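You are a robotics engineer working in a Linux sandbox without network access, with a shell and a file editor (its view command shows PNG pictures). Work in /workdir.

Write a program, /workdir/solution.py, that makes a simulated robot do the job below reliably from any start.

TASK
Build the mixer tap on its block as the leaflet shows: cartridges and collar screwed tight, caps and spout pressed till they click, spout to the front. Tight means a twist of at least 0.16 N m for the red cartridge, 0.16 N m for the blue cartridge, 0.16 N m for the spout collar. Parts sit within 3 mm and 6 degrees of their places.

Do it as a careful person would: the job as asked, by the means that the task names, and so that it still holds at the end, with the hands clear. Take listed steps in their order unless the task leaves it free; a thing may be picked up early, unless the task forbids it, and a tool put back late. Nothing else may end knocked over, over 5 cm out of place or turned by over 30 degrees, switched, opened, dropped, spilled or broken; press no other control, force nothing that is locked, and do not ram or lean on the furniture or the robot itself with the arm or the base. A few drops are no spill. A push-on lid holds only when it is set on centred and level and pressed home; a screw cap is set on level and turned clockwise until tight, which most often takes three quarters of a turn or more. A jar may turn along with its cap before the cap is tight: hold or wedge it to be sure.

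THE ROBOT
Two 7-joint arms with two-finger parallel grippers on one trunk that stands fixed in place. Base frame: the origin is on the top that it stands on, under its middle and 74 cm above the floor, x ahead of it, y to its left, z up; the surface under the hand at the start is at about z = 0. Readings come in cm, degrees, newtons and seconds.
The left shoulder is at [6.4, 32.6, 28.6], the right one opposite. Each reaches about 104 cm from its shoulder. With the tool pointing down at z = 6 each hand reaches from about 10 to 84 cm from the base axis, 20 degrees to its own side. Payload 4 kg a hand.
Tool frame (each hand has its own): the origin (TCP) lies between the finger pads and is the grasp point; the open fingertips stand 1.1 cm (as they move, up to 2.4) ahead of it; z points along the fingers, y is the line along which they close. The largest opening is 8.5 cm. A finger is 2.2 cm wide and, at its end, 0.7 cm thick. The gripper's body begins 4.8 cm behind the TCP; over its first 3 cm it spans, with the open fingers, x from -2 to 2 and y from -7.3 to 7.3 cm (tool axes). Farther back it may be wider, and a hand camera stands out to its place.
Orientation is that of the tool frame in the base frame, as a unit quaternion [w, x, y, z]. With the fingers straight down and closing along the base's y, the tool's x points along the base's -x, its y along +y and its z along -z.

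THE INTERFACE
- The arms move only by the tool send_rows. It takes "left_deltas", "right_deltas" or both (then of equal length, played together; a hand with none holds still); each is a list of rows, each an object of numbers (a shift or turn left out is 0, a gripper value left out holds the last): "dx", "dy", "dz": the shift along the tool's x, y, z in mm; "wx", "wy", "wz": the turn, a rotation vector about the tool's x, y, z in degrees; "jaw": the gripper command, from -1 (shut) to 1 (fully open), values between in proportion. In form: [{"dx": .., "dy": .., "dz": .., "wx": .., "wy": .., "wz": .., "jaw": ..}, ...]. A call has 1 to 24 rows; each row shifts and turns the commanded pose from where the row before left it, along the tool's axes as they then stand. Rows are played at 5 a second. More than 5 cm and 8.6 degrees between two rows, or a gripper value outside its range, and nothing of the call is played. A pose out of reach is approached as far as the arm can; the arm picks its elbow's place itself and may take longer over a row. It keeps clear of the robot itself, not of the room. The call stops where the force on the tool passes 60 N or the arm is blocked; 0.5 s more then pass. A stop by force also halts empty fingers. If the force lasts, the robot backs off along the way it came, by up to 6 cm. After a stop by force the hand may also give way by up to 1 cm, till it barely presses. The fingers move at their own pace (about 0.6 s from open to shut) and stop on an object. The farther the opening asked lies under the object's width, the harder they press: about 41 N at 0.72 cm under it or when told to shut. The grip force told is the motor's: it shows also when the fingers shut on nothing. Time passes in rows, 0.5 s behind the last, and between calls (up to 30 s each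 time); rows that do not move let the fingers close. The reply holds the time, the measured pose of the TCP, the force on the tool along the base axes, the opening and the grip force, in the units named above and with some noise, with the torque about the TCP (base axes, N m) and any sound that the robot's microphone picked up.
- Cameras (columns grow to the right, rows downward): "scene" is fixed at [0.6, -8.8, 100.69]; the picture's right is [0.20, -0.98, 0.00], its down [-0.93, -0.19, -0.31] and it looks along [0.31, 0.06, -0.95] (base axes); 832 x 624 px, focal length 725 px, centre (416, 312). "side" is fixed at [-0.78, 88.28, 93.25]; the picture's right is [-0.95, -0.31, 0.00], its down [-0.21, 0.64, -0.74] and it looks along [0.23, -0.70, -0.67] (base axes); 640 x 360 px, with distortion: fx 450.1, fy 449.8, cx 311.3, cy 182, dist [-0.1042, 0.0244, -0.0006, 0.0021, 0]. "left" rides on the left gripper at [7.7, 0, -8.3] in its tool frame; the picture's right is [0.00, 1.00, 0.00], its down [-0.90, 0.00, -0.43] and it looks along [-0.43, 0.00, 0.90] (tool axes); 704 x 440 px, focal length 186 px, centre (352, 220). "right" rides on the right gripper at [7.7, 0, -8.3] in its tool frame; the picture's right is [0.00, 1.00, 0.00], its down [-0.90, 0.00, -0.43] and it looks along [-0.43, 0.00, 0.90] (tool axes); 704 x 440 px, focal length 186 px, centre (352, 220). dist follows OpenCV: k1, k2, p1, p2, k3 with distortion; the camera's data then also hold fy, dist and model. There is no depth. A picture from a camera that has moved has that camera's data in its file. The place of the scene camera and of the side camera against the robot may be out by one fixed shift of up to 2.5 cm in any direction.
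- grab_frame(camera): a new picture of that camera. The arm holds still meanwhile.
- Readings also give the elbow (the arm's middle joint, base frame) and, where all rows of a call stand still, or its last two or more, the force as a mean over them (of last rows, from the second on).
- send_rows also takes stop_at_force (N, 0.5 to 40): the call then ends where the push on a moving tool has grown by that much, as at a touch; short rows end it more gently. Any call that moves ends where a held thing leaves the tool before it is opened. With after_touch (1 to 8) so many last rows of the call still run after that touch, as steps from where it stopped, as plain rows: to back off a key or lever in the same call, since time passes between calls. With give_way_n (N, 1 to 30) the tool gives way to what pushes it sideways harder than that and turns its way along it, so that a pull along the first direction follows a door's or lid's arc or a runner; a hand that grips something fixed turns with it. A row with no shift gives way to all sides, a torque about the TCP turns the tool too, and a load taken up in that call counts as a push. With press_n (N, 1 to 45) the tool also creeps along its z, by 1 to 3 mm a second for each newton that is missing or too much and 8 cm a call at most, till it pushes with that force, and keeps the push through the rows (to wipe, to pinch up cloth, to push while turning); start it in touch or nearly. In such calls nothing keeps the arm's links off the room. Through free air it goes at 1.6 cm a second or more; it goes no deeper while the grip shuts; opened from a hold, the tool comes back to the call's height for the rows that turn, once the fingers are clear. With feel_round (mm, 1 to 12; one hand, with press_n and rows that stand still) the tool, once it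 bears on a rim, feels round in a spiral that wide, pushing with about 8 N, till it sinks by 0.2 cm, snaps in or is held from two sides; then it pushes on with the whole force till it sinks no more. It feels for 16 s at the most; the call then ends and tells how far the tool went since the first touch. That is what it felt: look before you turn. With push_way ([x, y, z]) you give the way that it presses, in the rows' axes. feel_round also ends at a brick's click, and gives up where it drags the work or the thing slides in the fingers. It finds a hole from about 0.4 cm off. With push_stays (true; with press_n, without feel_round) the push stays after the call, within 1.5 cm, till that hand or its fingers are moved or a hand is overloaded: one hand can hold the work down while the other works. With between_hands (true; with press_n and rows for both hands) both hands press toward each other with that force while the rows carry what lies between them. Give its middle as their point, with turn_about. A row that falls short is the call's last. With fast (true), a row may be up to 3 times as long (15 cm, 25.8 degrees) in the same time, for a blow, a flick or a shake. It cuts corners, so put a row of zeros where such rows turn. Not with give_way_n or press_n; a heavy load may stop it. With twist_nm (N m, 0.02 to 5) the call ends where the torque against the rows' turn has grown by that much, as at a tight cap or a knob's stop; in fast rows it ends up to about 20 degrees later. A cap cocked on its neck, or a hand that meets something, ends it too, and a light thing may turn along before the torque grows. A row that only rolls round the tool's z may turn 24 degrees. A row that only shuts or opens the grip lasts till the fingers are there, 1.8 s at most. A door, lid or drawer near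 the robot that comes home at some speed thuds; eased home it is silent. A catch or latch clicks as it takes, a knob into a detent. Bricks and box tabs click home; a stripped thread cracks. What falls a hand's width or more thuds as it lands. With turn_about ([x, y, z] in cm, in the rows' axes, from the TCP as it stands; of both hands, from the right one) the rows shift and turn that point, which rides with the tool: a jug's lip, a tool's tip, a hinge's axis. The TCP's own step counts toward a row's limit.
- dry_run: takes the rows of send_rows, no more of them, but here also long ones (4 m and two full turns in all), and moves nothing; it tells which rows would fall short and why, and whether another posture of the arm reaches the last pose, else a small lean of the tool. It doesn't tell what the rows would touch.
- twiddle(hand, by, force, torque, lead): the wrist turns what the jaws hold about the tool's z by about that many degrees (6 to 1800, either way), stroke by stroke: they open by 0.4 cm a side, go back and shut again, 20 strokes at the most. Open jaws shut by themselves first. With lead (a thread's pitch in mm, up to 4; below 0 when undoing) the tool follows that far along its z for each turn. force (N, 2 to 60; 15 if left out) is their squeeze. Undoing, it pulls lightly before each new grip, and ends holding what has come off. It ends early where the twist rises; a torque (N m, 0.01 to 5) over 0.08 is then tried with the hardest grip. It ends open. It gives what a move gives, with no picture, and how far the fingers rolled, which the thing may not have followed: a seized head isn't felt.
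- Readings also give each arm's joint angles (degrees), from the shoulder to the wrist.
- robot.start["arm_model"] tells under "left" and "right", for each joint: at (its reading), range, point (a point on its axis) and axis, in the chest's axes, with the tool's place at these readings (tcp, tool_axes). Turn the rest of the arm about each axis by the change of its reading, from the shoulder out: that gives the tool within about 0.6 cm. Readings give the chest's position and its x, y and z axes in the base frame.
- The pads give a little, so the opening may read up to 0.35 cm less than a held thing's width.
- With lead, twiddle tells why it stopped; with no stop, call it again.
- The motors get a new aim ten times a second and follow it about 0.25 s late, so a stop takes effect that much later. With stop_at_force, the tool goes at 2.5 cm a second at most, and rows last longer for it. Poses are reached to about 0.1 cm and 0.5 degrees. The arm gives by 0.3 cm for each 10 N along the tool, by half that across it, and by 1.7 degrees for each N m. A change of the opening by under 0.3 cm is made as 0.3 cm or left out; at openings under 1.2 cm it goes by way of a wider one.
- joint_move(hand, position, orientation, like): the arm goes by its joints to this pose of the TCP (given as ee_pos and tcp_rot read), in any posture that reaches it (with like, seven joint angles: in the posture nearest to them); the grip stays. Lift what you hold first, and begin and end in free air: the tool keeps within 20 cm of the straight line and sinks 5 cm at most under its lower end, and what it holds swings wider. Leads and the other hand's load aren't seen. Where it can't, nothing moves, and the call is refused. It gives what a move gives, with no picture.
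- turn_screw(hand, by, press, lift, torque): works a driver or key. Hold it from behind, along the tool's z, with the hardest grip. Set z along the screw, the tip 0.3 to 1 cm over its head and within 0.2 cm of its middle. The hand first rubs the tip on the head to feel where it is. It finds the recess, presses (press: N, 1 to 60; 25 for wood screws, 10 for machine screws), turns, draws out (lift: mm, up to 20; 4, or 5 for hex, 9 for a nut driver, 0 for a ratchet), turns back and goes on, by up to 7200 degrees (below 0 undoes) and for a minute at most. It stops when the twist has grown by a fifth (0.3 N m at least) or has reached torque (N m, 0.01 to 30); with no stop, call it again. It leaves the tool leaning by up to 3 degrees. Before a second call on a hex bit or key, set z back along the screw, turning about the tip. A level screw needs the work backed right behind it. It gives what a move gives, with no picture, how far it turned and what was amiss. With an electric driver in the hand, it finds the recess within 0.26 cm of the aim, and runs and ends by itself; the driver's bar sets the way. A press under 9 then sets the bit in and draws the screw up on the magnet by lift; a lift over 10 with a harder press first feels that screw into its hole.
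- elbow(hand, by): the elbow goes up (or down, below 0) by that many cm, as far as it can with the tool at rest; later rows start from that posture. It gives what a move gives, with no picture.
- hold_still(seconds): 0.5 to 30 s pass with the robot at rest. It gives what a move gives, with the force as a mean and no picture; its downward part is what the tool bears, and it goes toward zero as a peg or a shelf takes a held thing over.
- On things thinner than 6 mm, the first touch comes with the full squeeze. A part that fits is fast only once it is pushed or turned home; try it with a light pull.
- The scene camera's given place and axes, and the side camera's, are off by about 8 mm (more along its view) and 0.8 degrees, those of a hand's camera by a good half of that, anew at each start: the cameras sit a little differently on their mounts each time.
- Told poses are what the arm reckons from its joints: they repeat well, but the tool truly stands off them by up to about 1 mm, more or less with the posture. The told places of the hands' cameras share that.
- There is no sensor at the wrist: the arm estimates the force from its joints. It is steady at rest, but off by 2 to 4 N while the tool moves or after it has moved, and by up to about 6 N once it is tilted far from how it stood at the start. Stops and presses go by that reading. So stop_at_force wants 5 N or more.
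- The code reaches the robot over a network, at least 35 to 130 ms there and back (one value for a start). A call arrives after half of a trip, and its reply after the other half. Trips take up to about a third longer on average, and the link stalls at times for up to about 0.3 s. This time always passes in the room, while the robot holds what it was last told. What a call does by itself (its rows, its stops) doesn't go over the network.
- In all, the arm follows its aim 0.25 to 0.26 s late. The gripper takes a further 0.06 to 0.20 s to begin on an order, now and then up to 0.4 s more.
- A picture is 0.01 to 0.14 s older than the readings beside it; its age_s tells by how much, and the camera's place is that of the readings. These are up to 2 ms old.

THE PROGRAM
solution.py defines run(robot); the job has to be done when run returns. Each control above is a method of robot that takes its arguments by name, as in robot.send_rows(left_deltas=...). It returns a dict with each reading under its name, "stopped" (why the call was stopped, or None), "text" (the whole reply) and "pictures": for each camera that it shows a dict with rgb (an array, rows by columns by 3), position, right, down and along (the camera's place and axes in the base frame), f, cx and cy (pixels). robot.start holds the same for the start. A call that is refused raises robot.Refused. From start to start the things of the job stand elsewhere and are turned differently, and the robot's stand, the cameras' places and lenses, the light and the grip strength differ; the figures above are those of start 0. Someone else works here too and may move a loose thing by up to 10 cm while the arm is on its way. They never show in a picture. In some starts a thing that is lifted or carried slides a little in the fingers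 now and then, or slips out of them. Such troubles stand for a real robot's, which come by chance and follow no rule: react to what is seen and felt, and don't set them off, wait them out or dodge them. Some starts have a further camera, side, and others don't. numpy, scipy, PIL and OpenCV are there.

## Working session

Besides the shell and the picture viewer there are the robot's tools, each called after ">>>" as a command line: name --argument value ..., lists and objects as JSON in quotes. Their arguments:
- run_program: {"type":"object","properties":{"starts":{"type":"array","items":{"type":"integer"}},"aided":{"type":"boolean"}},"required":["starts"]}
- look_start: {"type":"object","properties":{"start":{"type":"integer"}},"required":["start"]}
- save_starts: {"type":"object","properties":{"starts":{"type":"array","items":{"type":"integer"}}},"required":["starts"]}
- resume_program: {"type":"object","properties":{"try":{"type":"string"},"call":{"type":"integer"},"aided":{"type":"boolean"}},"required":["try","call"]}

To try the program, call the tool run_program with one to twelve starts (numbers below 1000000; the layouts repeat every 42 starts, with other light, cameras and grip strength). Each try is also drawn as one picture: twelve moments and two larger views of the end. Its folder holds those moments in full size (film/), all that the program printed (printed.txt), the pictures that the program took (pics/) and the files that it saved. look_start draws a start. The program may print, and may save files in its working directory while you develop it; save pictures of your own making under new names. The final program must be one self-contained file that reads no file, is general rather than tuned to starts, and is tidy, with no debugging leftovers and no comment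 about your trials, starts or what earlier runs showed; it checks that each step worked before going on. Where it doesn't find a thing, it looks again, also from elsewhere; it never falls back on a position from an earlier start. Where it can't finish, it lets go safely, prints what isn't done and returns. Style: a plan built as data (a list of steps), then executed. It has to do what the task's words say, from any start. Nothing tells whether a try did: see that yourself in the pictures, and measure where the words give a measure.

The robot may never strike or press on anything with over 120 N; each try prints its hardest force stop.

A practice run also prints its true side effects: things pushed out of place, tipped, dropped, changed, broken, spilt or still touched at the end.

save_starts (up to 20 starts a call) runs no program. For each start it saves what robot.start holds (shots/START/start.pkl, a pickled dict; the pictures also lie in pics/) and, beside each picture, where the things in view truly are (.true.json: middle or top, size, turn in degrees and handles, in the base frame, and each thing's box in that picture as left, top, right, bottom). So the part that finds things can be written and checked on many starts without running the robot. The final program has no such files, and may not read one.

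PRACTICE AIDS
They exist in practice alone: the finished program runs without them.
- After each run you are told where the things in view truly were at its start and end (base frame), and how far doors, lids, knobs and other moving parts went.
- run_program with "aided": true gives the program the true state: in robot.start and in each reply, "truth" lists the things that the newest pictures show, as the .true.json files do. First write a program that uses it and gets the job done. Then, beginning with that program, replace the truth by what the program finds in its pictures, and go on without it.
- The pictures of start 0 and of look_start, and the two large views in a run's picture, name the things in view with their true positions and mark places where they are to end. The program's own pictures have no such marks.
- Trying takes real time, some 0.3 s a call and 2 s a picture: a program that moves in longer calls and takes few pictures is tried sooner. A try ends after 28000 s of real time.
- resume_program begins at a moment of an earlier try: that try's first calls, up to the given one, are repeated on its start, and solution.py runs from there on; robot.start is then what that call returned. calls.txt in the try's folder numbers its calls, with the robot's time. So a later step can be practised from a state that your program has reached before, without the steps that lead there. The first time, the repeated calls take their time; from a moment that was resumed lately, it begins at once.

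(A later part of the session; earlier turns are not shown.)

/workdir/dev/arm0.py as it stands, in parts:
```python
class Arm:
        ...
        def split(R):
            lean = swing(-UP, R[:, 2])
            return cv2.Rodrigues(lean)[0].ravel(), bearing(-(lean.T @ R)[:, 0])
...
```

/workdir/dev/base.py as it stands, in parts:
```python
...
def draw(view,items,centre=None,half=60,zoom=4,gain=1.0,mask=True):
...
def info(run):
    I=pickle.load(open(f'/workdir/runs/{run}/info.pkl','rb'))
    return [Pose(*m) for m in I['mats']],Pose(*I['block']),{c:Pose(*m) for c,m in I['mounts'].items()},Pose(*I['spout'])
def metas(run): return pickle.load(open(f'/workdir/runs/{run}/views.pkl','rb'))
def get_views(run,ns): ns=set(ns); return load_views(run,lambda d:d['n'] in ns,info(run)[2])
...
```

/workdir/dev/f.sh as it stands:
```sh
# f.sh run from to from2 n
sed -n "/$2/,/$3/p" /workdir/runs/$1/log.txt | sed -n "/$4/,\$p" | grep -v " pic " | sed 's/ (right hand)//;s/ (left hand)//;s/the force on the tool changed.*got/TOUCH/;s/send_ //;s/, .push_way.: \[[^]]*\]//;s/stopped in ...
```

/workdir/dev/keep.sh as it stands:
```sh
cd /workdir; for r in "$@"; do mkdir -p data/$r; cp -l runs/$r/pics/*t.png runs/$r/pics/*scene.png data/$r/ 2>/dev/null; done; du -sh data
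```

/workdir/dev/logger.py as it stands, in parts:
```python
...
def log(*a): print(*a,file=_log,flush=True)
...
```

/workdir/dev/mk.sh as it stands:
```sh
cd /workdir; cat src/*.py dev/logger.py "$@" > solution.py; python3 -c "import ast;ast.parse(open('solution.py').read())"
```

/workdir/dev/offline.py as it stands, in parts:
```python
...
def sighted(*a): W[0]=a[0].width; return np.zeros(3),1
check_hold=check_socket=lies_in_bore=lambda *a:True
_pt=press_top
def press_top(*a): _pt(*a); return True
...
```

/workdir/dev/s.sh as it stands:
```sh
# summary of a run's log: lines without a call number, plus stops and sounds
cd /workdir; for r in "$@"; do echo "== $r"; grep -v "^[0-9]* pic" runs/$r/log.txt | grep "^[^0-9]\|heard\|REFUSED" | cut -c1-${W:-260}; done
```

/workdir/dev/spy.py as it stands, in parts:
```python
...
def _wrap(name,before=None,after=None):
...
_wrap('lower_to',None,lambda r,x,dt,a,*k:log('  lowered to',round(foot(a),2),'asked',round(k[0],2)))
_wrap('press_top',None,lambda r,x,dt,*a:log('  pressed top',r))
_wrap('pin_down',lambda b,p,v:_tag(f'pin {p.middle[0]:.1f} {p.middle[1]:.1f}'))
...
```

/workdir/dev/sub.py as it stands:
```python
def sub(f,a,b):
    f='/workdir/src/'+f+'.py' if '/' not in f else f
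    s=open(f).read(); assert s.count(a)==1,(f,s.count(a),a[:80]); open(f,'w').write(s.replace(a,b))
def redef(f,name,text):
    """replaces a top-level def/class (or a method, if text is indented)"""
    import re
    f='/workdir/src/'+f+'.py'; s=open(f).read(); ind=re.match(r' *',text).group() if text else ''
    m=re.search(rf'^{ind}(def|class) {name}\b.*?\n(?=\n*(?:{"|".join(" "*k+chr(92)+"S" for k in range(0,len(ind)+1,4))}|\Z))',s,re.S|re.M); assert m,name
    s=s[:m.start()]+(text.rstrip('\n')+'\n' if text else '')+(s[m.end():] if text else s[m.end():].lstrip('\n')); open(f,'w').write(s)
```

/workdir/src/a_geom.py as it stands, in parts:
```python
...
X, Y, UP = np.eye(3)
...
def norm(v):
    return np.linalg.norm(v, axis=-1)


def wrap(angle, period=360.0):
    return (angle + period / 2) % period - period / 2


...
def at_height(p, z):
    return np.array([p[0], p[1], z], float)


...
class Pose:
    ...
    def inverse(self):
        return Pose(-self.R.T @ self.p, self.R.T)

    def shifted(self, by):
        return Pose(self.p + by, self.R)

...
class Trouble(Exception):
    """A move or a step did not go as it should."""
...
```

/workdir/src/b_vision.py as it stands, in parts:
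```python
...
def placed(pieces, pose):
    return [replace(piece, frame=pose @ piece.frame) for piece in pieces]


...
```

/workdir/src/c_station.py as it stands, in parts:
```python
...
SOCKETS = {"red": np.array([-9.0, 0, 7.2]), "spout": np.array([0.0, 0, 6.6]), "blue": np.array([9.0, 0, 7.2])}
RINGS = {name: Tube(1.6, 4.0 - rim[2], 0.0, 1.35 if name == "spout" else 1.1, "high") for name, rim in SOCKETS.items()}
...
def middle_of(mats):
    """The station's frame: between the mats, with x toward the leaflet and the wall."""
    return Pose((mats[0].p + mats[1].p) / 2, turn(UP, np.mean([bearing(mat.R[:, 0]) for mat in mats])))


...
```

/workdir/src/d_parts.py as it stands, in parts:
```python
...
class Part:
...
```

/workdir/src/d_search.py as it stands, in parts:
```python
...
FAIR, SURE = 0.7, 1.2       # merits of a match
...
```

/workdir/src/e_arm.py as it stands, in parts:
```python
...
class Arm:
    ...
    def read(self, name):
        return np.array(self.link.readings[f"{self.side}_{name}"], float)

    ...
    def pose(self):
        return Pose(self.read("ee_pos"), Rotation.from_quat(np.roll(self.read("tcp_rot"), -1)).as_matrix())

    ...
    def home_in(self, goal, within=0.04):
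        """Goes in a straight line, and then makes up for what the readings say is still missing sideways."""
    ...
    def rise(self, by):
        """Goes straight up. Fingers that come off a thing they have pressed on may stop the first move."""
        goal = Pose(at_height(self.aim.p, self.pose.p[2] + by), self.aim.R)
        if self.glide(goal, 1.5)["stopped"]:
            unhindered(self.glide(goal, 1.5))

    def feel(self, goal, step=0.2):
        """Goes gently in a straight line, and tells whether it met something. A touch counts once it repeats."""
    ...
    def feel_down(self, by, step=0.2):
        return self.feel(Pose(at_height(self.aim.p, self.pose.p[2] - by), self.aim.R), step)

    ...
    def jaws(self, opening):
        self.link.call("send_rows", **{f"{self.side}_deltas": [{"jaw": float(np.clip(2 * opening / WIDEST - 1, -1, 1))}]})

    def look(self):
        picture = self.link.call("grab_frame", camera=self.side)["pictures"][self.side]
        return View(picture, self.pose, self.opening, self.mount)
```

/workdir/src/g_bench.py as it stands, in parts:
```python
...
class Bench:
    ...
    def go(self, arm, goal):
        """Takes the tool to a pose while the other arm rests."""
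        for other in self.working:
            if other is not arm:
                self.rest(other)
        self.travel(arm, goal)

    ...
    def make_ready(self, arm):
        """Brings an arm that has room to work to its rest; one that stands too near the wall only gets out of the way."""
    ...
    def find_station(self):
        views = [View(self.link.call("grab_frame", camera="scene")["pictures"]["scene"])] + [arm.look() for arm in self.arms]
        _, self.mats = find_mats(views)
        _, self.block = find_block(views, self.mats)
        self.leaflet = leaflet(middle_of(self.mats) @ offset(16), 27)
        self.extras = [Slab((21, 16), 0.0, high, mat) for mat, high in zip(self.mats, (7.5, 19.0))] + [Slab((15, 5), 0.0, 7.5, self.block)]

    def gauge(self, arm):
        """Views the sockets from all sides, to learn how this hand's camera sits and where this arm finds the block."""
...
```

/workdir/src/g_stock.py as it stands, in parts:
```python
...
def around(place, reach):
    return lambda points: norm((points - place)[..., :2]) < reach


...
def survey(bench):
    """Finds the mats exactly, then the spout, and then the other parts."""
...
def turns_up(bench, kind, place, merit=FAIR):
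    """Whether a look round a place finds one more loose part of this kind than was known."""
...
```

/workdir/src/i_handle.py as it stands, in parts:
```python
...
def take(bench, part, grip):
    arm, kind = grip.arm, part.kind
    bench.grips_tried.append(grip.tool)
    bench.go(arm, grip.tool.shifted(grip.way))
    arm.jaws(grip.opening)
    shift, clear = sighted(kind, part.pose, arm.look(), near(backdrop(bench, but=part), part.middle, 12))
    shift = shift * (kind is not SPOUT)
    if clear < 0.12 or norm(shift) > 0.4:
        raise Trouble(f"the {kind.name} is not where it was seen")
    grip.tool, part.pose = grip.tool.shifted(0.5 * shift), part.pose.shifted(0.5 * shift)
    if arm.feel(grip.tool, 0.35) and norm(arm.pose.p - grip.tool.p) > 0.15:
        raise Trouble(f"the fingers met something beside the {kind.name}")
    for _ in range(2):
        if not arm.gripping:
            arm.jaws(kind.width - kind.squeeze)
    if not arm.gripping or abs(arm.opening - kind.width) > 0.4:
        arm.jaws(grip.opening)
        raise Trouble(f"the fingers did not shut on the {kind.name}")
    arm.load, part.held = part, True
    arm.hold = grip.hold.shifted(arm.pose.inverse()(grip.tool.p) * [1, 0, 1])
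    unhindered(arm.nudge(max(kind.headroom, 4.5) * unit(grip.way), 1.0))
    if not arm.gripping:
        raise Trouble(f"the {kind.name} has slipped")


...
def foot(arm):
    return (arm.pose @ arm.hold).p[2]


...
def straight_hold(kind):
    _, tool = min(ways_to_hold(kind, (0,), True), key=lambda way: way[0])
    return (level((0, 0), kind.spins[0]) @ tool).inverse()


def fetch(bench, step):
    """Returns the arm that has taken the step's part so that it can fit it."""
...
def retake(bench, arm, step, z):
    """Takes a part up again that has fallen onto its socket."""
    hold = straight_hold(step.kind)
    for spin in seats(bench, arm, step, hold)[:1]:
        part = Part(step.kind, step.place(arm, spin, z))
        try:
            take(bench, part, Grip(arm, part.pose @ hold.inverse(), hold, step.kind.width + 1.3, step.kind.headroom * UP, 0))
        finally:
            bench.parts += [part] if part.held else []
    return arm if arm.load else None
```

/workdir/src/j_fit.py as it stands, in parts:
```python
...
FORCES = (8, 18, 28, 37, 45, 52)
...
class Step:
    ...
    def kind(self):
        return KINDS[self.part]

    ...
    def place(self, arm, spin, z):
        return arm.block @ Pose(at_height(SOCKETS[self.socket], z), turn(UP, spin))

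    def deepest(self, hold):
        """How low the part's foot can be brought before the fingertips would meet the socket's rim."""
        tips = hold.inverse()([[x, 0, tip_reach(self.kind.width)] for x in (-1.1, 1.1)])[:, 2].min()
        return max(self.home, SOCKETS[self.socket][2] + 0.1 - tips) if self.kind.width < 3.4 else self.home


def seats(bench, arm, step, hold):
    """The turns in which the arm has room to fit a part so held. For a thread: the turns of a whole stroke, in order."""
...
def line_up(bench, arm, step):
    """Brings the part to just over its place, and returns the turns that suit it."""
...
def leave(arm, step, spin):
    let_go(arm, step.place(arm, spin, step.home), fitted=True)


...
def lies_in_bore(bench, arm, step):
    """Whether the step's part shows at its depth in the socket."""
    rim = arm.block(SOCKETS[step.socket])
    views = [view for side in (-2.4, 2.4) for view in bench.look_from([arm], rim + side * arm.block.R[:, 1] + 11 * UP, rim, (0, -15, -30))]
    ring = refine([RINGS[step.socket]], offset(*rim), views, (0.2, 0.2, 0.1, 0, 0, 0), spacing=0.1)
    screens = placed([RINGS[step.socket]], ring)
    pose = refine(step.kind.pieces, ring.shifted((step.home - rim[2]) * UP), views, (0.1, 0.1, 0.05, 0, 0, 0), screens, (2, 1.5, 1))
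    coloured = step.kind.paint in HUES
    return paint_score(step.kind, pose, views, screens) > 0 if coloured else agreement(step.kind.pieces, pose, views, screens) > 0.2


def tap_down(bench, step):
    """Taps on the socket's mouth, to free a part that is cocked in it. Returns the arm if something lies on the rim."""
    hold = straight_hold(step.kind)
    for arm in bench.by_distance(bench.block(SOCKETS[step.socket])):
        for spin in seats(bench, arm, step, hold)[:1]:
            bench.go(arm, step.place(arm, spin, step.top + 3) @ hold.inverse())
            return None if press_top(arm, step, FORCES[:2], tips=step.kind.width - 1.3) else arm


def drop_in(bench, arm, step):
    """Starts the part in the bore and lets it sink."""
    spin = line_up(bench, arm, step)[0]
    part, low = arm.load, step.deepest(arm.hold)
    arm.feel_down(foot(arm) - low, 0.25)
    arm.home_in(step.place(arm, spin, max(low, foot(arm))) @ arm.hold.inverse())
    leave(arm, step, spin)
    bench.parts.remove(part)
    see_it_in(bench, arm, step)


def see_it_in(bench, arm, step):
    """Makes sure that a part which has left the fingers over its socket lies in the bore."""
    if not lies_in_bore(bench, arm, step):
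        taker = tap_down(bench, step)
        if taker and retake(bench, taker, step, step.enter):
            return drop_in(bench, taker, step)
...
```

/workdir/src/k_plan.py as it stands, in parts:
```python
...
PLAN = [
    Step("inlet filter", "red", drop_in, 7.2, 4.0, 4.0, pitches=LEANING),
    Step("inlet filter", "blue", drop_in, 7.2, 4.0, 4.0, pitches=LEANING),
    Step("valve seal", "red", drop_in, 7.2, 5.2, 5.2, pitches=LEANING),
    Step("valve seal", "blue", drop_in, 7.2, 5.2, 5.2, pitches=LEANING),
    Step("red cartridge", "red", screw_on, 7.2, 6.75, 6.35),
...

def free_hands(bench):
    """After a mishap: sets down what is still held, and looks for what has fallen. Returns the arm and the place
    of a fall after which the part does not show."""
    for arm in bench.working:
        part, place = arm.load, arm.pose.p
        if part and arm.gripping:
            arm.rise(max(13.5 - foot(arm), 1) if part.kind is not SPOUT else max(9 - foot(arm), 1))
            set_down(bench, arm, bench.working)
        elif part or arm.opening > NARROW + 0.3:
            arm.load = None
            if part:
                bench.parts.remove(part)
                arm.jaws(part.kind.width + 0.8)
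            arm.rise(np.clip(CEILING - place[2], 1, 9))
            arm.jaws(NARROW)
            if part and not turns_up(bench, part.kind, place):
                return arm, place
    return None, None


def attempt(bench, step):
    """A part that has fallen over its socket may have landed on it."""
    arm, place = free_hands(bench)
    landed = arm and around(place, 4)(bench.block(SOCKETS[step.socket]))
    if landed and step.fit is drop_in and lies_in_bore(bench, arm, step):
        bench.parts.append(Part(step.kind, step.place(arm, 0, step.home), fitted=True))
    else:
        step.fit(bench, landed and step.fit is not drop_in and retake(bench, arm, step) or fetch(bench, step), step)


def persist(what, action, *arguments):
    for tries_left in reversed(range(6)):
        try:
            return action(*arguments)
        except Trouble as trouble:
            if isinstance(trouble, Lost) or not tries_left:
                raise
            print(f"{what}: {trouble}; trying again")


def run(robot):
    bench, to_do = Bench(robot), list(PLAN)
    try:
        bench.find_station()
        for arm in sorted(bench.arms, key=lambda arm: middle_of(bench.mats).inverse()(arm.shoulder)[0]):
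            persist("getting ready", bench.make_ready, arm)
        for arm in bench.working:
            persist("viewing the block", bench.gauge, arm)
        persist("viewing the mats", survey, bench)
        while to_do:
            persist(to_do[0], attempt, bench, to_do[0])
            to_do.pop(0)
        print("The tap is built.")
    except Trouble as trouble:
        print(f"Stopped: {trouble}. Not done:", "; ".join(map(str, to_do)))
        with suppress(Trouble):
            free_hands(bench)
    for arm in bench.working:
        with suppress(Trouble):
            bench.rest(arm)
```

```bash
cd /workdir && python3 - <<'E'
exec(open('/workdir/dev/sub.py').read())
redef('j_fit','tap_down','''def settles(bench, arm, step):
    """Whether a part that has left the fingers over its socket lies in the bore. A tap frees one that is cocked there."""
    if lies_in_bore(bench, arm, step):
        return True
    hold = straight_hold(step.kind)
    for arm, spin in [(each, spin) for each in (arm, *bench.working) for spin in seats(bench, each, step, hold)][:1]:
        bench.go(arm, step.place(arm, spin, step.top + 3) @ hold.inverse())
        if not press_top(arm, step, FORCES[:2], tips=step.kind.width - 1.3) and retake(bench, arm, step, step.enter):
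            raise Trouble(f"the {step.part} has stayed on the rim")
    return lies_in_bore(bench, arm, step)
''')
redef('j_fit','see_it_in','')
sub('j_fit','''    see_it_in(bench, arm, step)
''','''    if not settles(bench, arm, step) and turns_up(bench, step.kind, part.pose.p, SURE):
        raise Trouble(f"the {step.part} has missed the socket")
    bench.parts.append(part)
''')
sub('j_fit','views, screens) > 0.2\n','views, screens) > 0.27\n')
sub('k_plan','and lies_in_bore(bench, arm, step):','and settles(bench, arm, step):')
sub('k_plan','retake(bench, arm, step) or','retake(bench, arm, step, step.rests) or')
sub('k_plan','reversed(range(6))','reversed(range(10))')
sub('k_plan','''            to_do.pop(0)
''','''            to_do.pop(0)
            bench.dead_ends.clear()
''')
sub('k_plan','''            free_hands(bench)
    for''','''            persist("letting go", free_hands, bench)
    for''')
E
cat > dev/exp.py <<'E'

def _run(robot):
    b=Bench(robot); b.find_station()
    for a in sorted(b.arms,key=lambda arm: middle_of(b.mats).inverse()(arm.shoulder)[0]): b.make_ready(a)
    for a in b.working: b.gauge(a)
    survey(b)
    global check_hold
    ch=check_hold; E=[0]
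    def check_hold(arm,view):
        ch(arm,view); arm.hold=arm.hold.shifted(E[0]); E[0]=0*UP
    for k,e in zip((0,1,2,3,12),([.3,0,0],[0,.9,0],[.25,0,0],[0.1,-.35,0],[-.3,.1,0])):
        E[0]=np.array(e)
        try: persist(PLAN[k],attempt,b,PLAN[k])
        except Trouble as e: log(e)
E
sh dev/mk.sh dev/spy.py dev/exp.py; sed -i 's/^check_hold=check_socket=lies_in_bore=/check_hold=check_socket=lies_in_bore=/' dev/offline.py; python3 dev/t12.py | tail -9
```

```text
0 (np.float64(1.7), array([-0.5 ,  0.  , -0.87]))
45 (np.float64(2.0), array([-0.02, -0.33, -0.94]))
90 (np.float64(1.6), array([ 0.17, -0.21, -0.96]))
135 (np.float64(0.6), array([ 0.24, -0.24, -0.94]))
180 (np.float64(2.0), array([ 0.24, -0.22, -0.94]))
225 (np.float64(1.7), array([ 0.14, -0.1 , -0.98]))
270 (np.float64(1.6), array([ 0.  ,  0.5 , -0.87]))
315 (np.float64(0.9), array([-0.35,  0.35, -0.87]))
[(17, 'Slab')]
```

>>> run_program --starts '[9,2]' --aided true

```text
start 9: the program crashed; ended at 274 s after 153 calls; force stops 0; side effects: none; picture: runs/030_start9/film.png
truly, at the start (base frame, cm): mixer body middle [27.3, 4.3, 3.6], turned 154.0 degrees; inlet filter middle [31.8, 37.9, 1.6], turned 174.0 degrees; valve seal middle [47.6, 21.7, 1.5], turned -165.0 degrees; chrome shroud middle [17.7, 36.4, 2.0], turned -86.0 degrees; cross handle middle [41.1, 25.7, 1.9], turned -91.0 degrees; inlet filter middle [51.1, -31.5, 0.6], turned 93.0 degrees; valve seal middle [42.1, -27.8, 1.5], turned 123.0 degrees; chrome shroud middle [20.7, -39.3, 2.1], turned -1.0 degrees; cross handle middle [23.4, -17.4, 1.9], turned -165.0 degrees; spout seal middle [34.2, 19.7, 0.5], turned -170.0 degrees; spout bush middle [43.1, 35.9, 1.8], turned -6.0 degrees; red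 cartridge middle [33.1, 25.0, 4.0], turned 89.0 degrees; red index cap middle [27.7, 33.8, 1.7], turned -106.0 degrees; blue cartridge middle [30.9, -20.3, 4.0], turned 86.0 degrees; blue index cap middle [22.7, -30.8, 1.7], turned 86.0 degrees; spout collar middle [47.8, 34.7, 2.0], turned 89.0 degrees
truly, at the end (base frame, cm): mixer body middle [27.3, 4.3, 3.6], turned 154.0 degrees; inlet filter middle [19.2, 8.1, 7.3], turned 90.0 degrees; valve seal middle [47.6, 21.7, 1.5], turned -165.0 degrees; chrome shroud middle [17.7, 36.4, 2.0], turned -86.0 degrees; cross handle middle [41.1, 25.7, 1.9], turned -91.0 degrees; inlet filter middle [35.4, 0.4, 7.2], turned 145.0 degrees; valve seal middle [42.1, -27.8, 1.5], turned 123.0 degrees; chrome shroud middle [20.7, -39.3, 2.1], turned -1.0 degrees; cross handle middle [23.4, -17.4, 1.9], turned -165.0 degrees; spout seal middle [34.2, 19.7, 0.5], turned -170.0 degrees; spout bush middle [43.1, 35.9, 1.8], turned -6.0 degrees; red cartridge middle [33.1, 25.0, 4.0], turned 89.0 degrees; red index cap middle [27.7, 33.8, 1.7], turned -106.0 degrees; blue cartridge middle [30.9, -20.3, 4.0], turned 86.0 degrees; blue index cap middle [22.7, -30.8, 1.7], turned 86.0 degrees; spout collar middle [47.8, 34.7, 2.0], turned 89.0 degrees
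Traceback (most recent call last):
  File "solution.py", line 2227, in run
    try: _run(robot)
         ~~~~^^^^^^^
  File "solution.py", line 2243, in _run
    try: persist(PLAN[k],attempt,b,PLAN[k])
         ~~~~~~~^^^^^^^^^^^^^^^^^^^^^^^^^^^
  File "solution.py", line 2104, in persist
    return action(*arguments)
  File "solution.py", line 2171, in g
    try: r=f(*a,**k)
           ~^^^^^^^^
  File "solution.py", line 2098, in attempt
    step.fit(bench, landed and step.fit is not drop_in and retake(bench, arm, step, step.rests) or fetch(bench, step), step)
    ~~~~~~~~^^^^^^^^^^^^^^^^^^^^^^^^^^^^^^^^^^^^^^^^^^^^^^^^^^^^^^^^^^^^^^^^^^^^^^^^^^^^^^^^^^^^^^^^^^^^^^^^^^^^^^^^^^^^^^^^
  File "solution.py", line 2171, in g
    try: r=f(*a,**k)
           ~^^^^^^^^
  File "solution.py", line 2000, in drop_in
    if not settles(bench, arm, step) and turns_up(bench, step.kind, part.pose.p, SURE):
           ~~~~~~~^^^^^^^^^^^^^^^^^^
  File "solution.py", line 1987, in settles
    if not press_top(arm, step, FORCES[:2], tips=step.kind.width - 1.3) and retake(bench, arm, step, step.enter):
           ~~~~~~~~~^^^^^^^^^^^^^^^^^^^^^^^^^^^^^^^^^^^^^^^^^^^^^^^^^^^
  File "solution.py", line 2176, in g
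    if after: after(r,x,time.process_time()-t,*a,**k)
              ~~~~~^^^^^^^^^^^^^^^^^^^^^^^^^^^^^^^^^^
TypeError: <lambda>() got an unexpected keyword argument 'tips'

start 2: the program crashed; ended at 269 s after 148 calls; force stops 0; side effects: none; picture: runs/030_start2/film.png
truly, at the start (base frame, cm): mixer body middle [30.2, -19.6, 3.6], turned -15.0 degrees; inlet filter middle [31.3, 13.0, 1.6], turned -100.0 degrees; valve seal middle [19.1, 24.3, 0.5], turned -35.0 degrees; chrome shroud middle [33.3, 18.1, 3.8], turned -96.0 degrees; cross handle middle [38.2, 8.3, 1.9], turned -92.0 degrees; inlet filter middle [43.5, -45.9, 1.6], turned 153.0 degrees; valve seal middle [22.9, -42.8, 1.5], turned 176.0 degrees; chrome shroud middle [44.8, -38.8, 3.8], turned -16.0 degrees; cross handle middle [36.0, -45.1, 1.9], turned -21.0 degrees; spout seal middle [22.3, 6.7, 1.5], turned -138.0 degrees; spout bush middle [25.1, 13.3, 1.8], turned 41.0 degrees; red cartridge middle [30.2, 7.7, 4.0], turned 88.0 degrees; red index cap middle [23.0, 18.9, 1.7], turned 88.0 degrees; blue cartridge middle [27.5, -38.3, 4.0], turned 82.0 degrees; blue index cap middle [18.5, -48.1, 1.7], turned 82.0 degrees; spout collar middle [45.0, 17.2, 2.0], turned 88.0 degrees
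truly, at the end (base frame, cm): mixer body middle [30.2, -19.6, 3.6], turned -15.0 degrees; inlet filter middle [21.5, -17.3, 4.6], turned -126.0 degrees; valve seal middle [19.1, 24.3, 0.5], turned -35.0 degrees; chrome shroud middle [33.3, 18.1, 3.8], turned -96.0 degrees; cross handle middle [38.2, 8.3, 1.9], turned -92.0 degrees; inlet filter middle [38.9, -21.9, 7.3], turned 177.0 degrees; valve seal middle [22.9, -42.8, 1.5], turned 176.0 degrees; chrome shroud middle [44.8, -38.8, 3.8], turned -16.0 degrees; cross handle middle [36.0, -45.1, 1.9], turned -21.0 degrees; spout seal middle [22.3, 6.7, 1.5], turned -138.0 degrees; spout bush middle [25.1, 13.3, 1.8], turned 41.0 degrees; red cartridge middle [30.2, 7.7, 4.0], turned 88.0 degrees; red index cap middle [23.0, 18.9, 1.7], turned 88.0 degrees; blue cartridge middle [27.5, -38.3, 4.0], turned 82.0 degrees; blue index cap middle [18.5, -48.1, 1.7], turned 82.0 degrees; spout collar middle [45.0, 17.2, 2.0], turned 88.0 degrees
Traceback (most recent call last):
  File "solution.py", line 2227, in run
    try: _run(robot)
         ~~~~^^^^^^^
  File "solution.py", line 2243, in _run
    try: persist(PLAN[k],attempt,b,PLAN[k])
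         ~~~~~~~^^^^^^^^^^^^^^^^^^^^^^^^^^^
  File "solution.py", line 2104, in persist
    return action(*arguments)
  File "solution.py", line 2171, in g
    try: r=f(*a,**k)
           ~^^^^^^^^
  File "solution.py", line 2098, in attempt
    step.fit(bench, landed and step.fit is not drop_in and retake(bench, arm, step, step.rests) or fetch(bench, step), step)
    ~~~~~~~~^^^^^^^^^^^^^^^^^^^^^^^^^^^^^^^^^^^^^^^^^^^^^^^^^^^^^^^^^^^^^^^^^^^^^^^^^^^^^^^^^^^^^^^^^^^^^^^^^^^^^^^^^^^^^^^^
  File "solution.py", line 2171, in g
    try: r=f(*a,**k)
           ~^^^^^^^^
  File "solution.py", line 2000, in drop_in
    if not settles(bench, arm, step) and turns_up(bench, step.kind, part.pose.p, SURE):
           ~~~~~~~^^^^^^^^^^^^^^^^^^
  File "solution.py", line 1987, in settles
    if not press_top(arm, step, FORCES[:2], tips=step.kind.width - 1.3) and retake(bench, arm, step, step.enter):
           ~~~~~~~~~^^^^^^^^^^^^^^^^^^^^^^^^^^^^^^^^^^^^^^^^^^^^^^^^^^^
  File "solution.py", line 2176, in g
    if after: after(r,x,time.process_time()-t,*a,**k)
              ~~~~~^^^^^^^^^^^^^^^^^^^^^^^^^^^^^^^^^^
TypeError: <lambda>() got an unexpected keyword argument 'tips'
```

```bash
cd /workdir && W=150 sh dev/s.sh 030_start9 030_start2 | grep -v "lined up\|sighted\|^take\|^stock"
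```

```text
== 030_start9
SURVEYED spout [ 45.05 -32.95   1.  ] 2.0 180 30s
STEP inlet filter red t 138.7 cpu 35
  true in hand (array([ 0.01,  0.06, -0.03]), 0)
  in hand [-0.02  0.   -0.  ] agree 0.37
  in bore True 0.31
  FITTED inlet filter [35.4, 0.4, 7.2] tilt 27 yaw 145.0 z [6.1, 8.3] socket [35.39  0.35]
STEP inlet filter blue t 214.8 cpu 38
  true in hand (array([ 0.08,  0.07, -0.1 ]), 0)
  in hand [-0.04 -0.    0.  ] agree 0.29
  in bore False 0.13
CRASH Traceback (most recent call last):
  File "solution.py", line 2227, in run
    try: _run(robot)
         ~~~~^^^^^^^
  File "solution.py", line 2243, in _run
    try: persist(PLAN[k],attempt,b,PLAN[k])
         ~~~~~~~^^^^^^^^^^^^^^^^^^^^^^^^^^^
  File "solution.py", line 2104, in persist
    return action(*arguments)
  File "solution.py", line 2171, in g
    try: r=f(*a,**k)
           ~^^^^^^^^
  File "solution.py", line 2098, in attempt
    step.fit(bench, landed and step.fit is not drop_in and retake(bench, arm, step, step.rests) or fetch(bench, step), step)
    ~~~~~~~~^^^^^^^^^^^^^^^^^^^^^^^^^^^^^^^^^^^^^^^^^^^^^^^^^^^^^^^^^^^^^^^^^^^^^^^^^^^^^^^^^^^^^^^^^^^^^^^^^^^^^^^^^^^^^^^^
  File "solution.py", line 2171, in g
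    try: r=f(*a,**k)
           ~^^^^^^^^
  File "solution.py", line 2000, in drop_in
    if not settles(bench, arm, step) and turns_up(bench, step.kind, part.pose.p, SURE):
           ~~~~~~~^^^^^^^^^^^^^^^^^^
  File "solution.py", line 1987, in settles
    if not press_top(arm, step, FORCES[:2], tips=step.kind.width - 1.3) and retake(bench, arm, step, step.enter):
           ~~~~~~~~~^^^^^^^^^^^^^^^^^^^^^^^^^^^^^^^^^^^^^^^^^^^^^^^^^^^
  File "solution.py", line 2176, in g
    if after: after(r,x,time.process_time()-t,*a,**k)
              ~~~~~^^^^^^^^^^^^^^^^^^^^^^^^^^^^^^^^^^
TypeError: <lambda>() got an unexpected keyword argument 'tips'
== 030_start2
SURVEYED spout [ 40.81 -51.86   1.  ] 1.68 180 10s
STEP inlet filter red t 143.8 cpu 15
  true in hand (array([ 0.01, -0.06,  0.01]), 0)
  in hand [-0.04 -0.    0.  ] agree 0.41
  in bore True 0.39
  FITTED inlet filter [21.5, -17.3, 4.6] tilt 0 yaw -126.0 z [4.0, 5.2] socket [ 21.49 -17.29]
STEP inlet filter blue t 201.5 cpu 18
  true in hand (array([-0.03, -0.01, -0.03]), 0)
  in hand [-0.08 -0.   -0.  ] agree 0.27
  in bore False 0.21
CRASH Traceback (most recent call last):
  File "solution.py", line 2227, in run
    try: _run(robot)
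         ~~~~^^^^^^^
  File "solution.py", line 2243, in _run
    try: persist(PLAN[k],attempt,b,PLAN[k])
         ~~~~~~~^^^^^^^^^^^^^^^^^^^^^^^^^^^
  File "solution.py", line 2104, in persist
    return action(*arguments)
  File "solution.py", line 2171, in g
    try: r=f(*a,**k)
           ~^^^^^^^^
  File "solution.py", line 2098, in attempt
    step.fit(bench, landed and step.fit is not drop_in and retake(bench, arm, step, step.rests) or fetch(bench, step), step)
    ~~~~~~~~^^^^^^^^^^^^^^^^^^^^^^^^^^^^^^^^^^^^^^^^^^^^^^^^^^^^^^^^^^^^^^^^^^^^^^^^^^^^^^^^^^^^^^^^^^^^^^^^^^^^^^^^^^^^^^^^
  File "solution.py", line 2171, in g
    try: r=f(*a,**k)
           ~^^^^^^^^
  File "solution.py", line 2000, in drop_in
    if not settles(bench, arm, step) and turns_up(bench, step.kind, part.pose.p, SURE):
           ~~~~~~~^^^^^^^^^^^^^^^^^^
  File "solution.py", line 1987, in settles
    if not press_top(arm, step, FORCES[:2], tips=step.kind.width - 1.3) and retake(bench, arm, step, step.enter):
           ~~~~~~~~~^^^^^^^^^^^^^^^^^^^^^^^^^^^^^^^^^^^^^^^^^^^^^^^^^^^
  File "solution.py", line 2176, in g
    if after: after(r,x,time.process_time()-t,*a,**k)
              ~~~~~^^^^^^^^^^^^^^^^^^^^^^^^^^^^^^^^^^
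TypeError: <lambda>() got an unexpected keyword argument 'tips'
```

```bash
cd /workdir && sed -i "s/lambda r,x,dt,\*a:log('  pressed top'/lambda r,x,dt,*a,**k:log('  pressed top'/" dev/spy.py; sh dev/keep.sh 030_start9 030_start2; for s in 9 2; do sh dev/f.sh 030_start$s "STEP inlet filter blue" "CRASH" "lined up" 40 | grep -v joint | cut -c1-150; done; cat > dev/t12.py <<'E'
exec(open('/workdir/dev/ev.py').read())
ims=[]
for run in ('030_start9','030_start2','025_start9'):
    b=info(run)[1]
    for d in [d for d in metas(run) if d['tag'].startswith('bore')][-4:]:
        v=get_views(run,[d['n']])[0]; rim=b(SOCKETS[d['tag'].split()[-1]]); print([(t['centre'],t['tilt']) for t in d['truth'] if norm(t['centre']-rim)<3.5])
        ims.append(draw(v,[],rim,40,300/80,1.2))
W=[np.hstack((ims+[ims[0]*0]*4)[k:k+4]) for k in range(0,len(ims),4)]
cv2.imwrite('/workdir/dev/out/a.png',np.vstack(W))
E
python3 dev/t12.py
```

```text
1.4G	data
  lined up; spins 36
132 l {'saf': 7} [20.05, 8.53, 9.99] F [-0.4, -1.2, 1.9] o 1.87 30  4: TOUCH
133 l {'saf': 7} [20.05, 8.51, 9.99] F [0.2, 0.2, 8.2] o 1.87 30 
134 l {'saf': 14} [19.96, 8.53, 9.99] F [-0.9, -1.1, 2.4] o 1.87 29 
135 l  [20.05, 8.53, 10.0] F [-0.6, -1.0, 1.6] o 1.87 30 
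136 l  [20.04, 8.53, 10.0] F [-0.6, -0.9, 1.3] o 1.87 29 
137 l  [20.04, 8.53, 10.0] F [-0.8, -1.0, 1.2] o 1.87 30 
138 l  [19.94, 8.53, 10.01] F [-1.1, -0.4, 0.9] o 1.87 29 
139 l  [19.94, 8.53, 10.0] F [-1.0, -0.3, 0.8] o 2.75 0 
140 l  [19.98, 8.52, 13.81] F [-0.5, -1.5, 0.4] o 2.75 0 
141 l  [19.99, 8.51, 13.79] F [-0.5, -1.5, 0.5] o 1.5 0 
  in bore False 0.13
147 l  [19.16, 8.17, 13.09] F [-1.0, -0.8, 1.1] o 0.51 0 
148 l {'saf': 14} [19.14, 8.21, 11.08] F [0.1, -1.1, 2.1] o 0.51 0 
149 l {'saf': 7} [19.14, 8.17, 10.81] F [1.1, 0.3, 3.1] o 0.51 0  4: TOUCH
150 l {'saf': 7} [19.13, 8.17, 10.81] F [1.0, 0.7, 3.0] o 0.51 0  3: TOUCH
151 l {'press_n': 8} [19.11, 8.16, 10.79] F [0.4, 1.5, 7.9] o 0.51 0 
152 l {'press_n': 18} [19.08, 8.15, 10.73] F [-1.5, 3.1, 18.0] o 0.51 0 
153 l  [19.14, 8.25, 14.94] F [-0.3, 0.4, 1.1] o 0.51 0 
CRASH Traceback (most recent call last):

  lined up; spins 36
126 r {'saf': 7} [39.4, -21.1, 10.04] F [-0.6, 0.4, -1.2] o 1.89 23  4: TOUCH
127 r {'saf': 7} [39.41, -21.09, 10.04] F [-1.1, 1.9, -1.0] o 1.89 23  2: TOUCH
128 r {'saf': 14} [39.37, -21.09, 10.06] F [-0.7, 0.5, -0.3] o 1.89 23 
129 r  [39.36, -21.12, 10.04] F [0.4, 1.2, -0.2] o 2.76 0 
130 r  [39.36, -21.13, 13.87] F [-1.3, 1.4, -2.2] o 2.76 0 
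131 r  [39.36, -21.13, 13.85] F [-1.6, 1.8, -2.3] o 1.45 0 
135 r  [33.62, -14.67, 9.9] F [-2.7, 0.9, -0.3] o 1.45 0 
  in bore False 0.21
138 r  [38.91, -21.91, 13.1] F [-0.7, 0.6, -0.5] o 0.53 0 
139 r {'saf': 14} [38.93, -21.91, 11.09] F [-1.6, 0.7, 0.2] o 0.53 0 
140 r  [38.92, -21.93, 11.09] F [-1.8, 0.4, 0.8] o 0.53 0 
141 r  [38.92, -21.93, 11.09] F [-1.9, 0.4, 0.7] o 0.53 0 
142 r  [38.93, -21.79, 11.09] F [-1.4, 0.5, 0.6] o 0.53 0 
143 r  [38.92, -21.9, 11.1] F [-1.6, 0.2, -0.1] o 0.53 0 
144 r {'saf': 7} [38.97, -21.9, 10.83] F [-2.1, 0.9, 0.9] o 0.53 0  3: TOUCH
145 r {'saf': 7} [39.01, -21.86, 10.82] F [-2.0, 1.3, 0.8] o 0.53 0  3: TOUCH
146 r {'press_n': 8} [39.01, -21.83, 10.77] F [-1.7, 0.4, 8.8] o 0.53 0 
147 r {'press_n': 18} [39.18, -22.0, 10.52] F [-1.2, -3.6, 15.6] o 0.69 2 
148 r  [38.98, -21.86, 14.57] F [-1.2, 1.3, -2.2] o 0.53 0 
CRASH Traceback (most recent call last):

[([35.4, 0.4, 7.2], 27)]
[([35.4, 0.4, 7.2], 27)]
[([19.9, 8.5, 7.8], 0)]
[([19.9, 8.5, 7.8], 0)]
[([21.5, -17.3, 4.6], 0)]
[([21.5, -17.3, 4.6], 0)]
[([39.3, -21.1, 7.8], 0)]
[([39.3, -21.1, 7.8], 0)]
[([35.5, 0.4, 4.6], 0), ([35.4, 0.4, 5.7], 0)]
[([35.5, 0.4, 4.6], 0), ([35.4, 0.4, 5.7], 0)]
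[([19.2, 8.1, 4.6], 0), ([19.2, 8.1, 6.9], 17)]
[([19.2, 8.1, 4.6], 0), ([19.2, 8.1, 6.9], 17)]
```

View /workdir/dev/out/a.png

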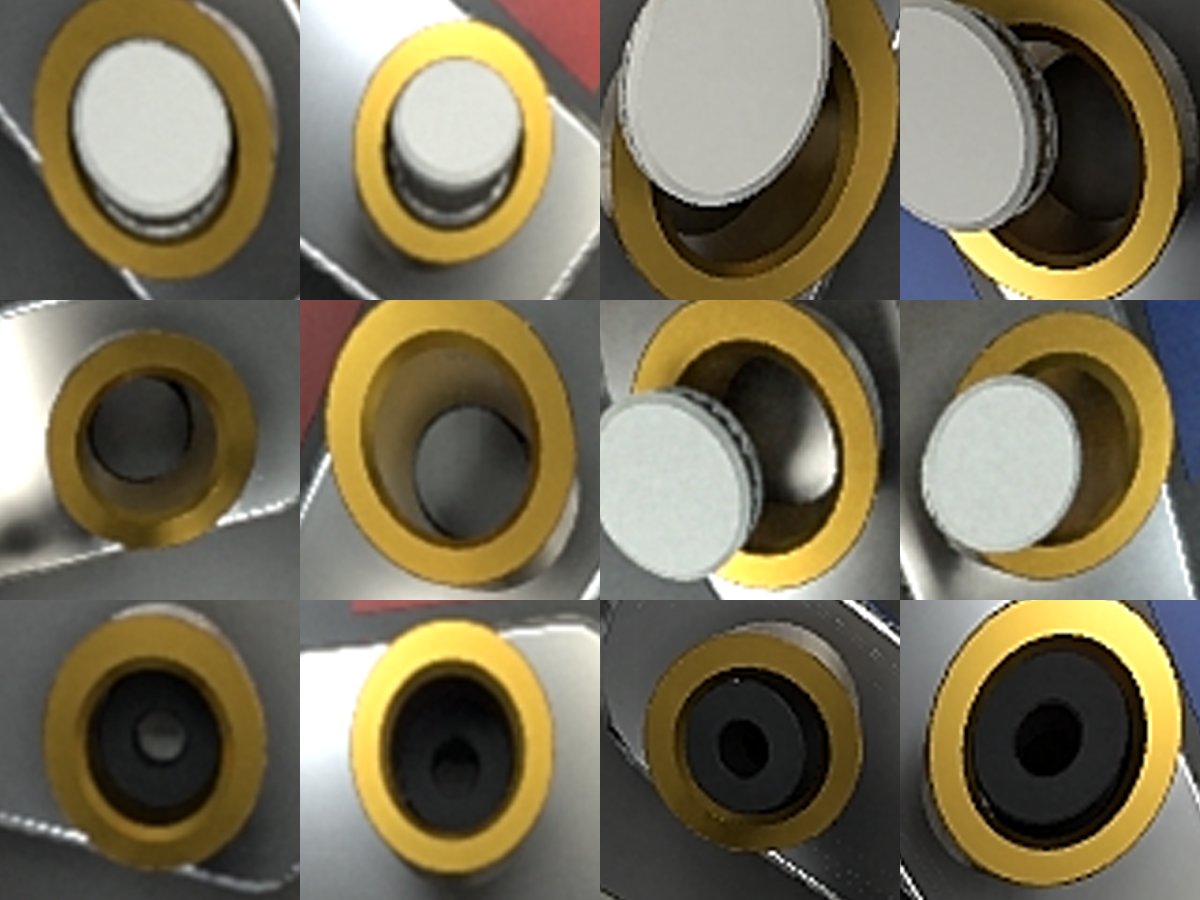

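```bash
cd /workdir && python3 - <<'E'
exec(open('/workdir/dev/sub.py').read())
redef('j_fit','settles','''def pinches(arm, kind):
    """Shuts the fingers and opens them again; tells whether they met a part."""
    arm.shut_on(kind)
    met = arm.gripping
    arm.jaws(kind.width + 0.8)
    return met


def coax_in(bench, arm, step):
    """Pinches a part that sits on the socket's rim from several sides, till it stands square and sinks.
    Then taps on the mouth, which frees one that is cocked inside."""
    hold = straight_hold(step.kind)
    for arm in [each for each in (arm, *bench.working) if seats(bench, each, step, hold)][:1]:
        spins = seats(bench, arm, step, hold)
        for side in (0, 90, 30, 120, 60, 150):
            spin = min(spins, key=lambda spin: abs(wrap(spin - spins[0] - side, 180)))
            tool = step.place(arm, spin, step.deepest(hold)) @ hold.inverse()
            bench.go(arm, tool.shifted(3 * UP))
            arm.jaws(step.kind.width + 2)
            if not arm.feel(tool, 0.35):
                arm.home_in(tool)
            stuck = pinches(arm, step.kind)
            arm.rise(3)
            if side and not stuck:
                break
        if stuck and retake(bench, arm, step, step.enter):
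            raise Trouble(f"the {step.part} has stayed on the rim")
        press_top(arm, step, FORCES[:2], tips=step.kind.width - 1.3)
''')
redef('j_fit','drop_in','''def drop_in(bench, arm, step):
    """Starts the part in the bore and lets it sink."""
    spin = line_up(bench, arm, step)[0]
    part, low = arm.load, step.deepest(arm.hold)
    arm.feel_down(foot(arm) - low, 0.25)
    arm.home_in(step.place(arm, spin, max(low, foot(arm))) @ arm.hold.inverse())
    arm.jaws(step.kind.width + 0.8)
    stuck = pinches(arm, step.kind)
    leave(arm, step, spin)
    if not lies_in_bore(bench, arm, step) or stuck:
        bench.parts.remove(part)
        coax_in(bench, arm, step)
        if not lies_in_bore(bench, arm, step) and turns_up(bench, step.kind, part.pose.p, SURE):
            raise Trouble(f"the {step.part} has missed the socket")
        bench.parts.append(part)
''')
sub('j_fit','''    """Whether the step's part shows at its depth in the socket."""''','''    """Whether the step's part shows at its depth in the socket. The look also pins the socket down."""''')
sub('j_fit','''    screens = placed([RINGS[step.socket]], ring)
''','''    screens, arm.block = placed([RINGS[step.socket]], ring), arm.block.shifted(0.8 * at_height(ring.p - rim, 0))
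''')
sub('i_handle','''    for _ in range(2):
        if not arm.gripping:
            arm.jaws(kind.width - kind.squeeze)
''','''    arm.shut_on(kind)
''')
sub('e_arm','''    def look(self):''','''    def shut_on(self, kind):
        """Fingers that start late get the order twice."""
        for _ in range(2):
            if not self.gripping:
                self.jaws(kind.width - kind.squeeze)

    def look(self):''')
redef('k_plan','attempt','''def attempt(bench, step):
    """A part that has fallen over its socket may have landed on it or in it."""
    arm, place = free_hands(bench)
    if arm and around(place, 4)(bench.block(SOCKETS[step.socket])):
        if step.fit is drop_in:
            coax_in(bench, arm, step)
            if lies_in_bore(bench, arm, step):
                return bench.parts.append(Part(step.kind, step.place(arm, 0, step.home), fitted=True))
        elif retake(bench, arm, step, step.rests):
            return step.fit(bench, arm, step)
    step.fit(bench, fetch(bench, step), step)
''')
sub('i_handle','''    return arm if arm.load else None''','''    return arm.load is not None''')
E
cat >> dev/spy.py <<'E'
_wrap('coax_in',lambda *a:log('COAX'))
_wrap('pinches',None,lambda r,*a:r and log('  pinched'))
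E
sed -i 's/\[.3,0,0\],\[0,.9,0\],\[.25,0,0\]/[.35,0,0],[0.5,.7,0],[.28,0,0]/' dev/exp.py; sh dev/mk.sh dev/spy.py dev/exp.py
```

```text
(no output)
```

>>> run_program --starts '[9,2]' --aided true

```text
start 9: the program ran to its end; ended at 563 s after 369 calls; force stops 0; side effects: none; picture: runs/031_start9/film.png
truly, at the start (base frame, cm): mixer body middle [27.3, 4.3, 3.6], turned 154.0 degrees; inlet filter middle [31.8, 37.9, 1.6], turned 174.0 degrees; valve seal middle [47.6, 21.7, 1.5], turned -165.0 degrees; chrome shroud middle [17.7, 36.4, 2.0], turned -86.0 degrees; cross handle middle [41.1, 25.7, 1.9], turned -91.0 degrees; inlet filter middle [51.1, -31.5, 0.6], turned 93.0 degrees; valve seal middle [42.1, -27.8, 1.5], turned 123.0 degrees; chrome shroud middle [20.7, -39.3, 2.1], turned -1.0 degrees; cross handle middle [23.4, -17.4, 1.9], turned -165.0 degrees; spout seal middle [34.2, 19.7, 0.5], turned -170.0 degrees; spout bush middle [43.1, 35.9, 1.8], turned -6.0 degrees; red cartridge middle [33.1, 25.0, 4.0], turned 89.0 degrees; red index cap middle [27.7, 33.8, 1.7], turned -106.0 degrees; blue cartridge middle [30.9, -20.3, 4.0], turned 86.0 degrees; blue index cap middle [22.7, -30.8, 1.7], turned 86.0 degrees; spout collar middle [47.8, 34.7, 2.0], turned 89.0 degrees
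truly, at the end (base frame, cm): mixer body middle [27.3, 4.3, 3.6], turned 155.0 degrees; inlet filter middle [19.1, 8.1, 4.6], turned 78.0 degrees; valve seal middle [19.2, 8.1, 7.3], turned 153.0 degrees; chrome shroud middle [17.7, 36.4, 2.0], turned -86.0 degrees; cross handle middle [41.1, 25.7, 1.9], turned -91.0 degrees; inlet filter middle [35.5, 0.4, 4.6], turned 130.0 degrees; valve seal middle [35.4, 0.4, 6.2], turned 155.0 degrees; chrome shroud middle [20.7, -39.3, 2.1], turned -1.0 degrees; cross handle middle [23.4, -17.4, 1.9], turned -165.0 degrees; spout seal middle [27.3, 4.3, 5.3], turned 157.0 degrees; spout bush middle [43.1, 35.9, 1.8], turned -6.0 degrees; red cartridge middle [33.1, 25.0, 4.0], turned 89.0 degrees; red index cap middle [27.7, 33.8, 1.7], turned -106.0 degrees; blue cartridge middle [30.9, -20.3, 4.0], turned 86.0 degrees; blue index cap middle [22.7, -30.8, 1.7], turned 86.0 degrees; spout collar middle [47.8, 34.7, 2.0], turned 89.0 degrees

start 2: the program ran to its end; ended at 2418 s after 1448 calls; force stops 0; side effects: none; picture: runs/031_start2/film.png
truly, at the start (base frame, cm): mixer body middle [30.2, -19.6, 3.6], turned -15.0 degrees; inlet filter middle [31.3, 13.0, 1.6], turned -100.0 degrees; valve seal middle [19.1, 24.3, 0.5], turned -35.0 degrees; chrome shroud middle [33.3, 18.1, 3.8], turned -96.0 degrees; cross handle middle [38.2, 8.3, 1.9], turned -92.0 degrees; inlet filter middle [43.5, -45.9, 1.6], turned 153.0 degrees; valve seal middle [22.9, -42.8, 1.5], turned 176.0 degrees; chrome shroud middle [44.8, -38.8, 3.8], turned -16.0 degrees; cross handle middle [36.0, -45.1, 1.9], turned -21.0 degrees; spout seal middle [22.3, 6.7, 1.5], turned -138.0 degrees; spout bush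 middle [25.1, 13.3, 1.8], turned 41.0 degrees; red cartridge middle [30.2, 7.7, 4.0], turned 88.0 degrees; red index cap middle [23.0, 18.9, 1.7], turned 88.0 degrees; blue cartridge middle [27.5, -38.3, 4.0], turned 82.0 degrees; blue index cap middle [18.5, -48.1, 1.7], turned 82.0 degrees; spout collar middle [45.0, 17.2, 2.0], turned 88.0 degrees
truly, at the end (base frame, cm): mixer body middle [30.2, -19.6, 3.6], turned -15.0 degrees; valve seal middle [38.9, -22.0, 7.3], turned -78.0 degrees; chrome shroud middle [33.3, 18.1, 3.8], turned -96.0 degrees; cross handle middle [38.2, 8.3, 1.9], turned -92.0 degrees; inlet filter middle [38.9, -21.9, 5.8], turned -135.0 degrees; valve seal middle [21.5, -17.3, 6.1], turned -45.0 degrees; chrome shroud middle [44.8, -38.8, 3.8], turned -16.0 degrees; cross handle middle [36.0, -45.1, 1.9], turned -21.0 degrees; spout seal middle [30.2, -19.6, 5.3], turned -141.0 degrees; spout bush middle [25.1, 13.3, 1.8], turned 41.0 degrees; red cartridge middle [30.2, 7.7, 4.0], turned 88.0 degrees; red index cap middle [23.0, 18.9, 1.7], turned 88.0 degrees; blue cartridge middle [27.5, -38.3, 4.0], turned 82.0 degrees; blue index cap middle [18.5, -48.1, 1.7], turned 82.0 degrees; spout collar middle [45.0, 17.2, 2.0], turned 88.0 degrees; swan-neck spout middle [35.5, -51.0, 9.6], turned -98.0 degrees
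inlet filter (blue socket): the inlet filter is not where it was seen; trying again
valve seal (blue socket): the valve seal has stayed on the rim; trying again
valve seal (blue socket): the valve seal has stayed on the rim; trying again
valve seal (blue socket): the valve seal has stayed on the rim; trying again
valve seal (blue socket): the valve seal has stayed on the rim; trying again
valve seal (blue socket): the valve seal has stayed on the rim; trying again
valve seal (blue socket): the valve seal has stayed on the rim; trying again
valve seal (blue socket): the valve seal has stayed on the rim; trying again
valve seal (blue socket): the fingers did not shut on the valve seal; trying again
```

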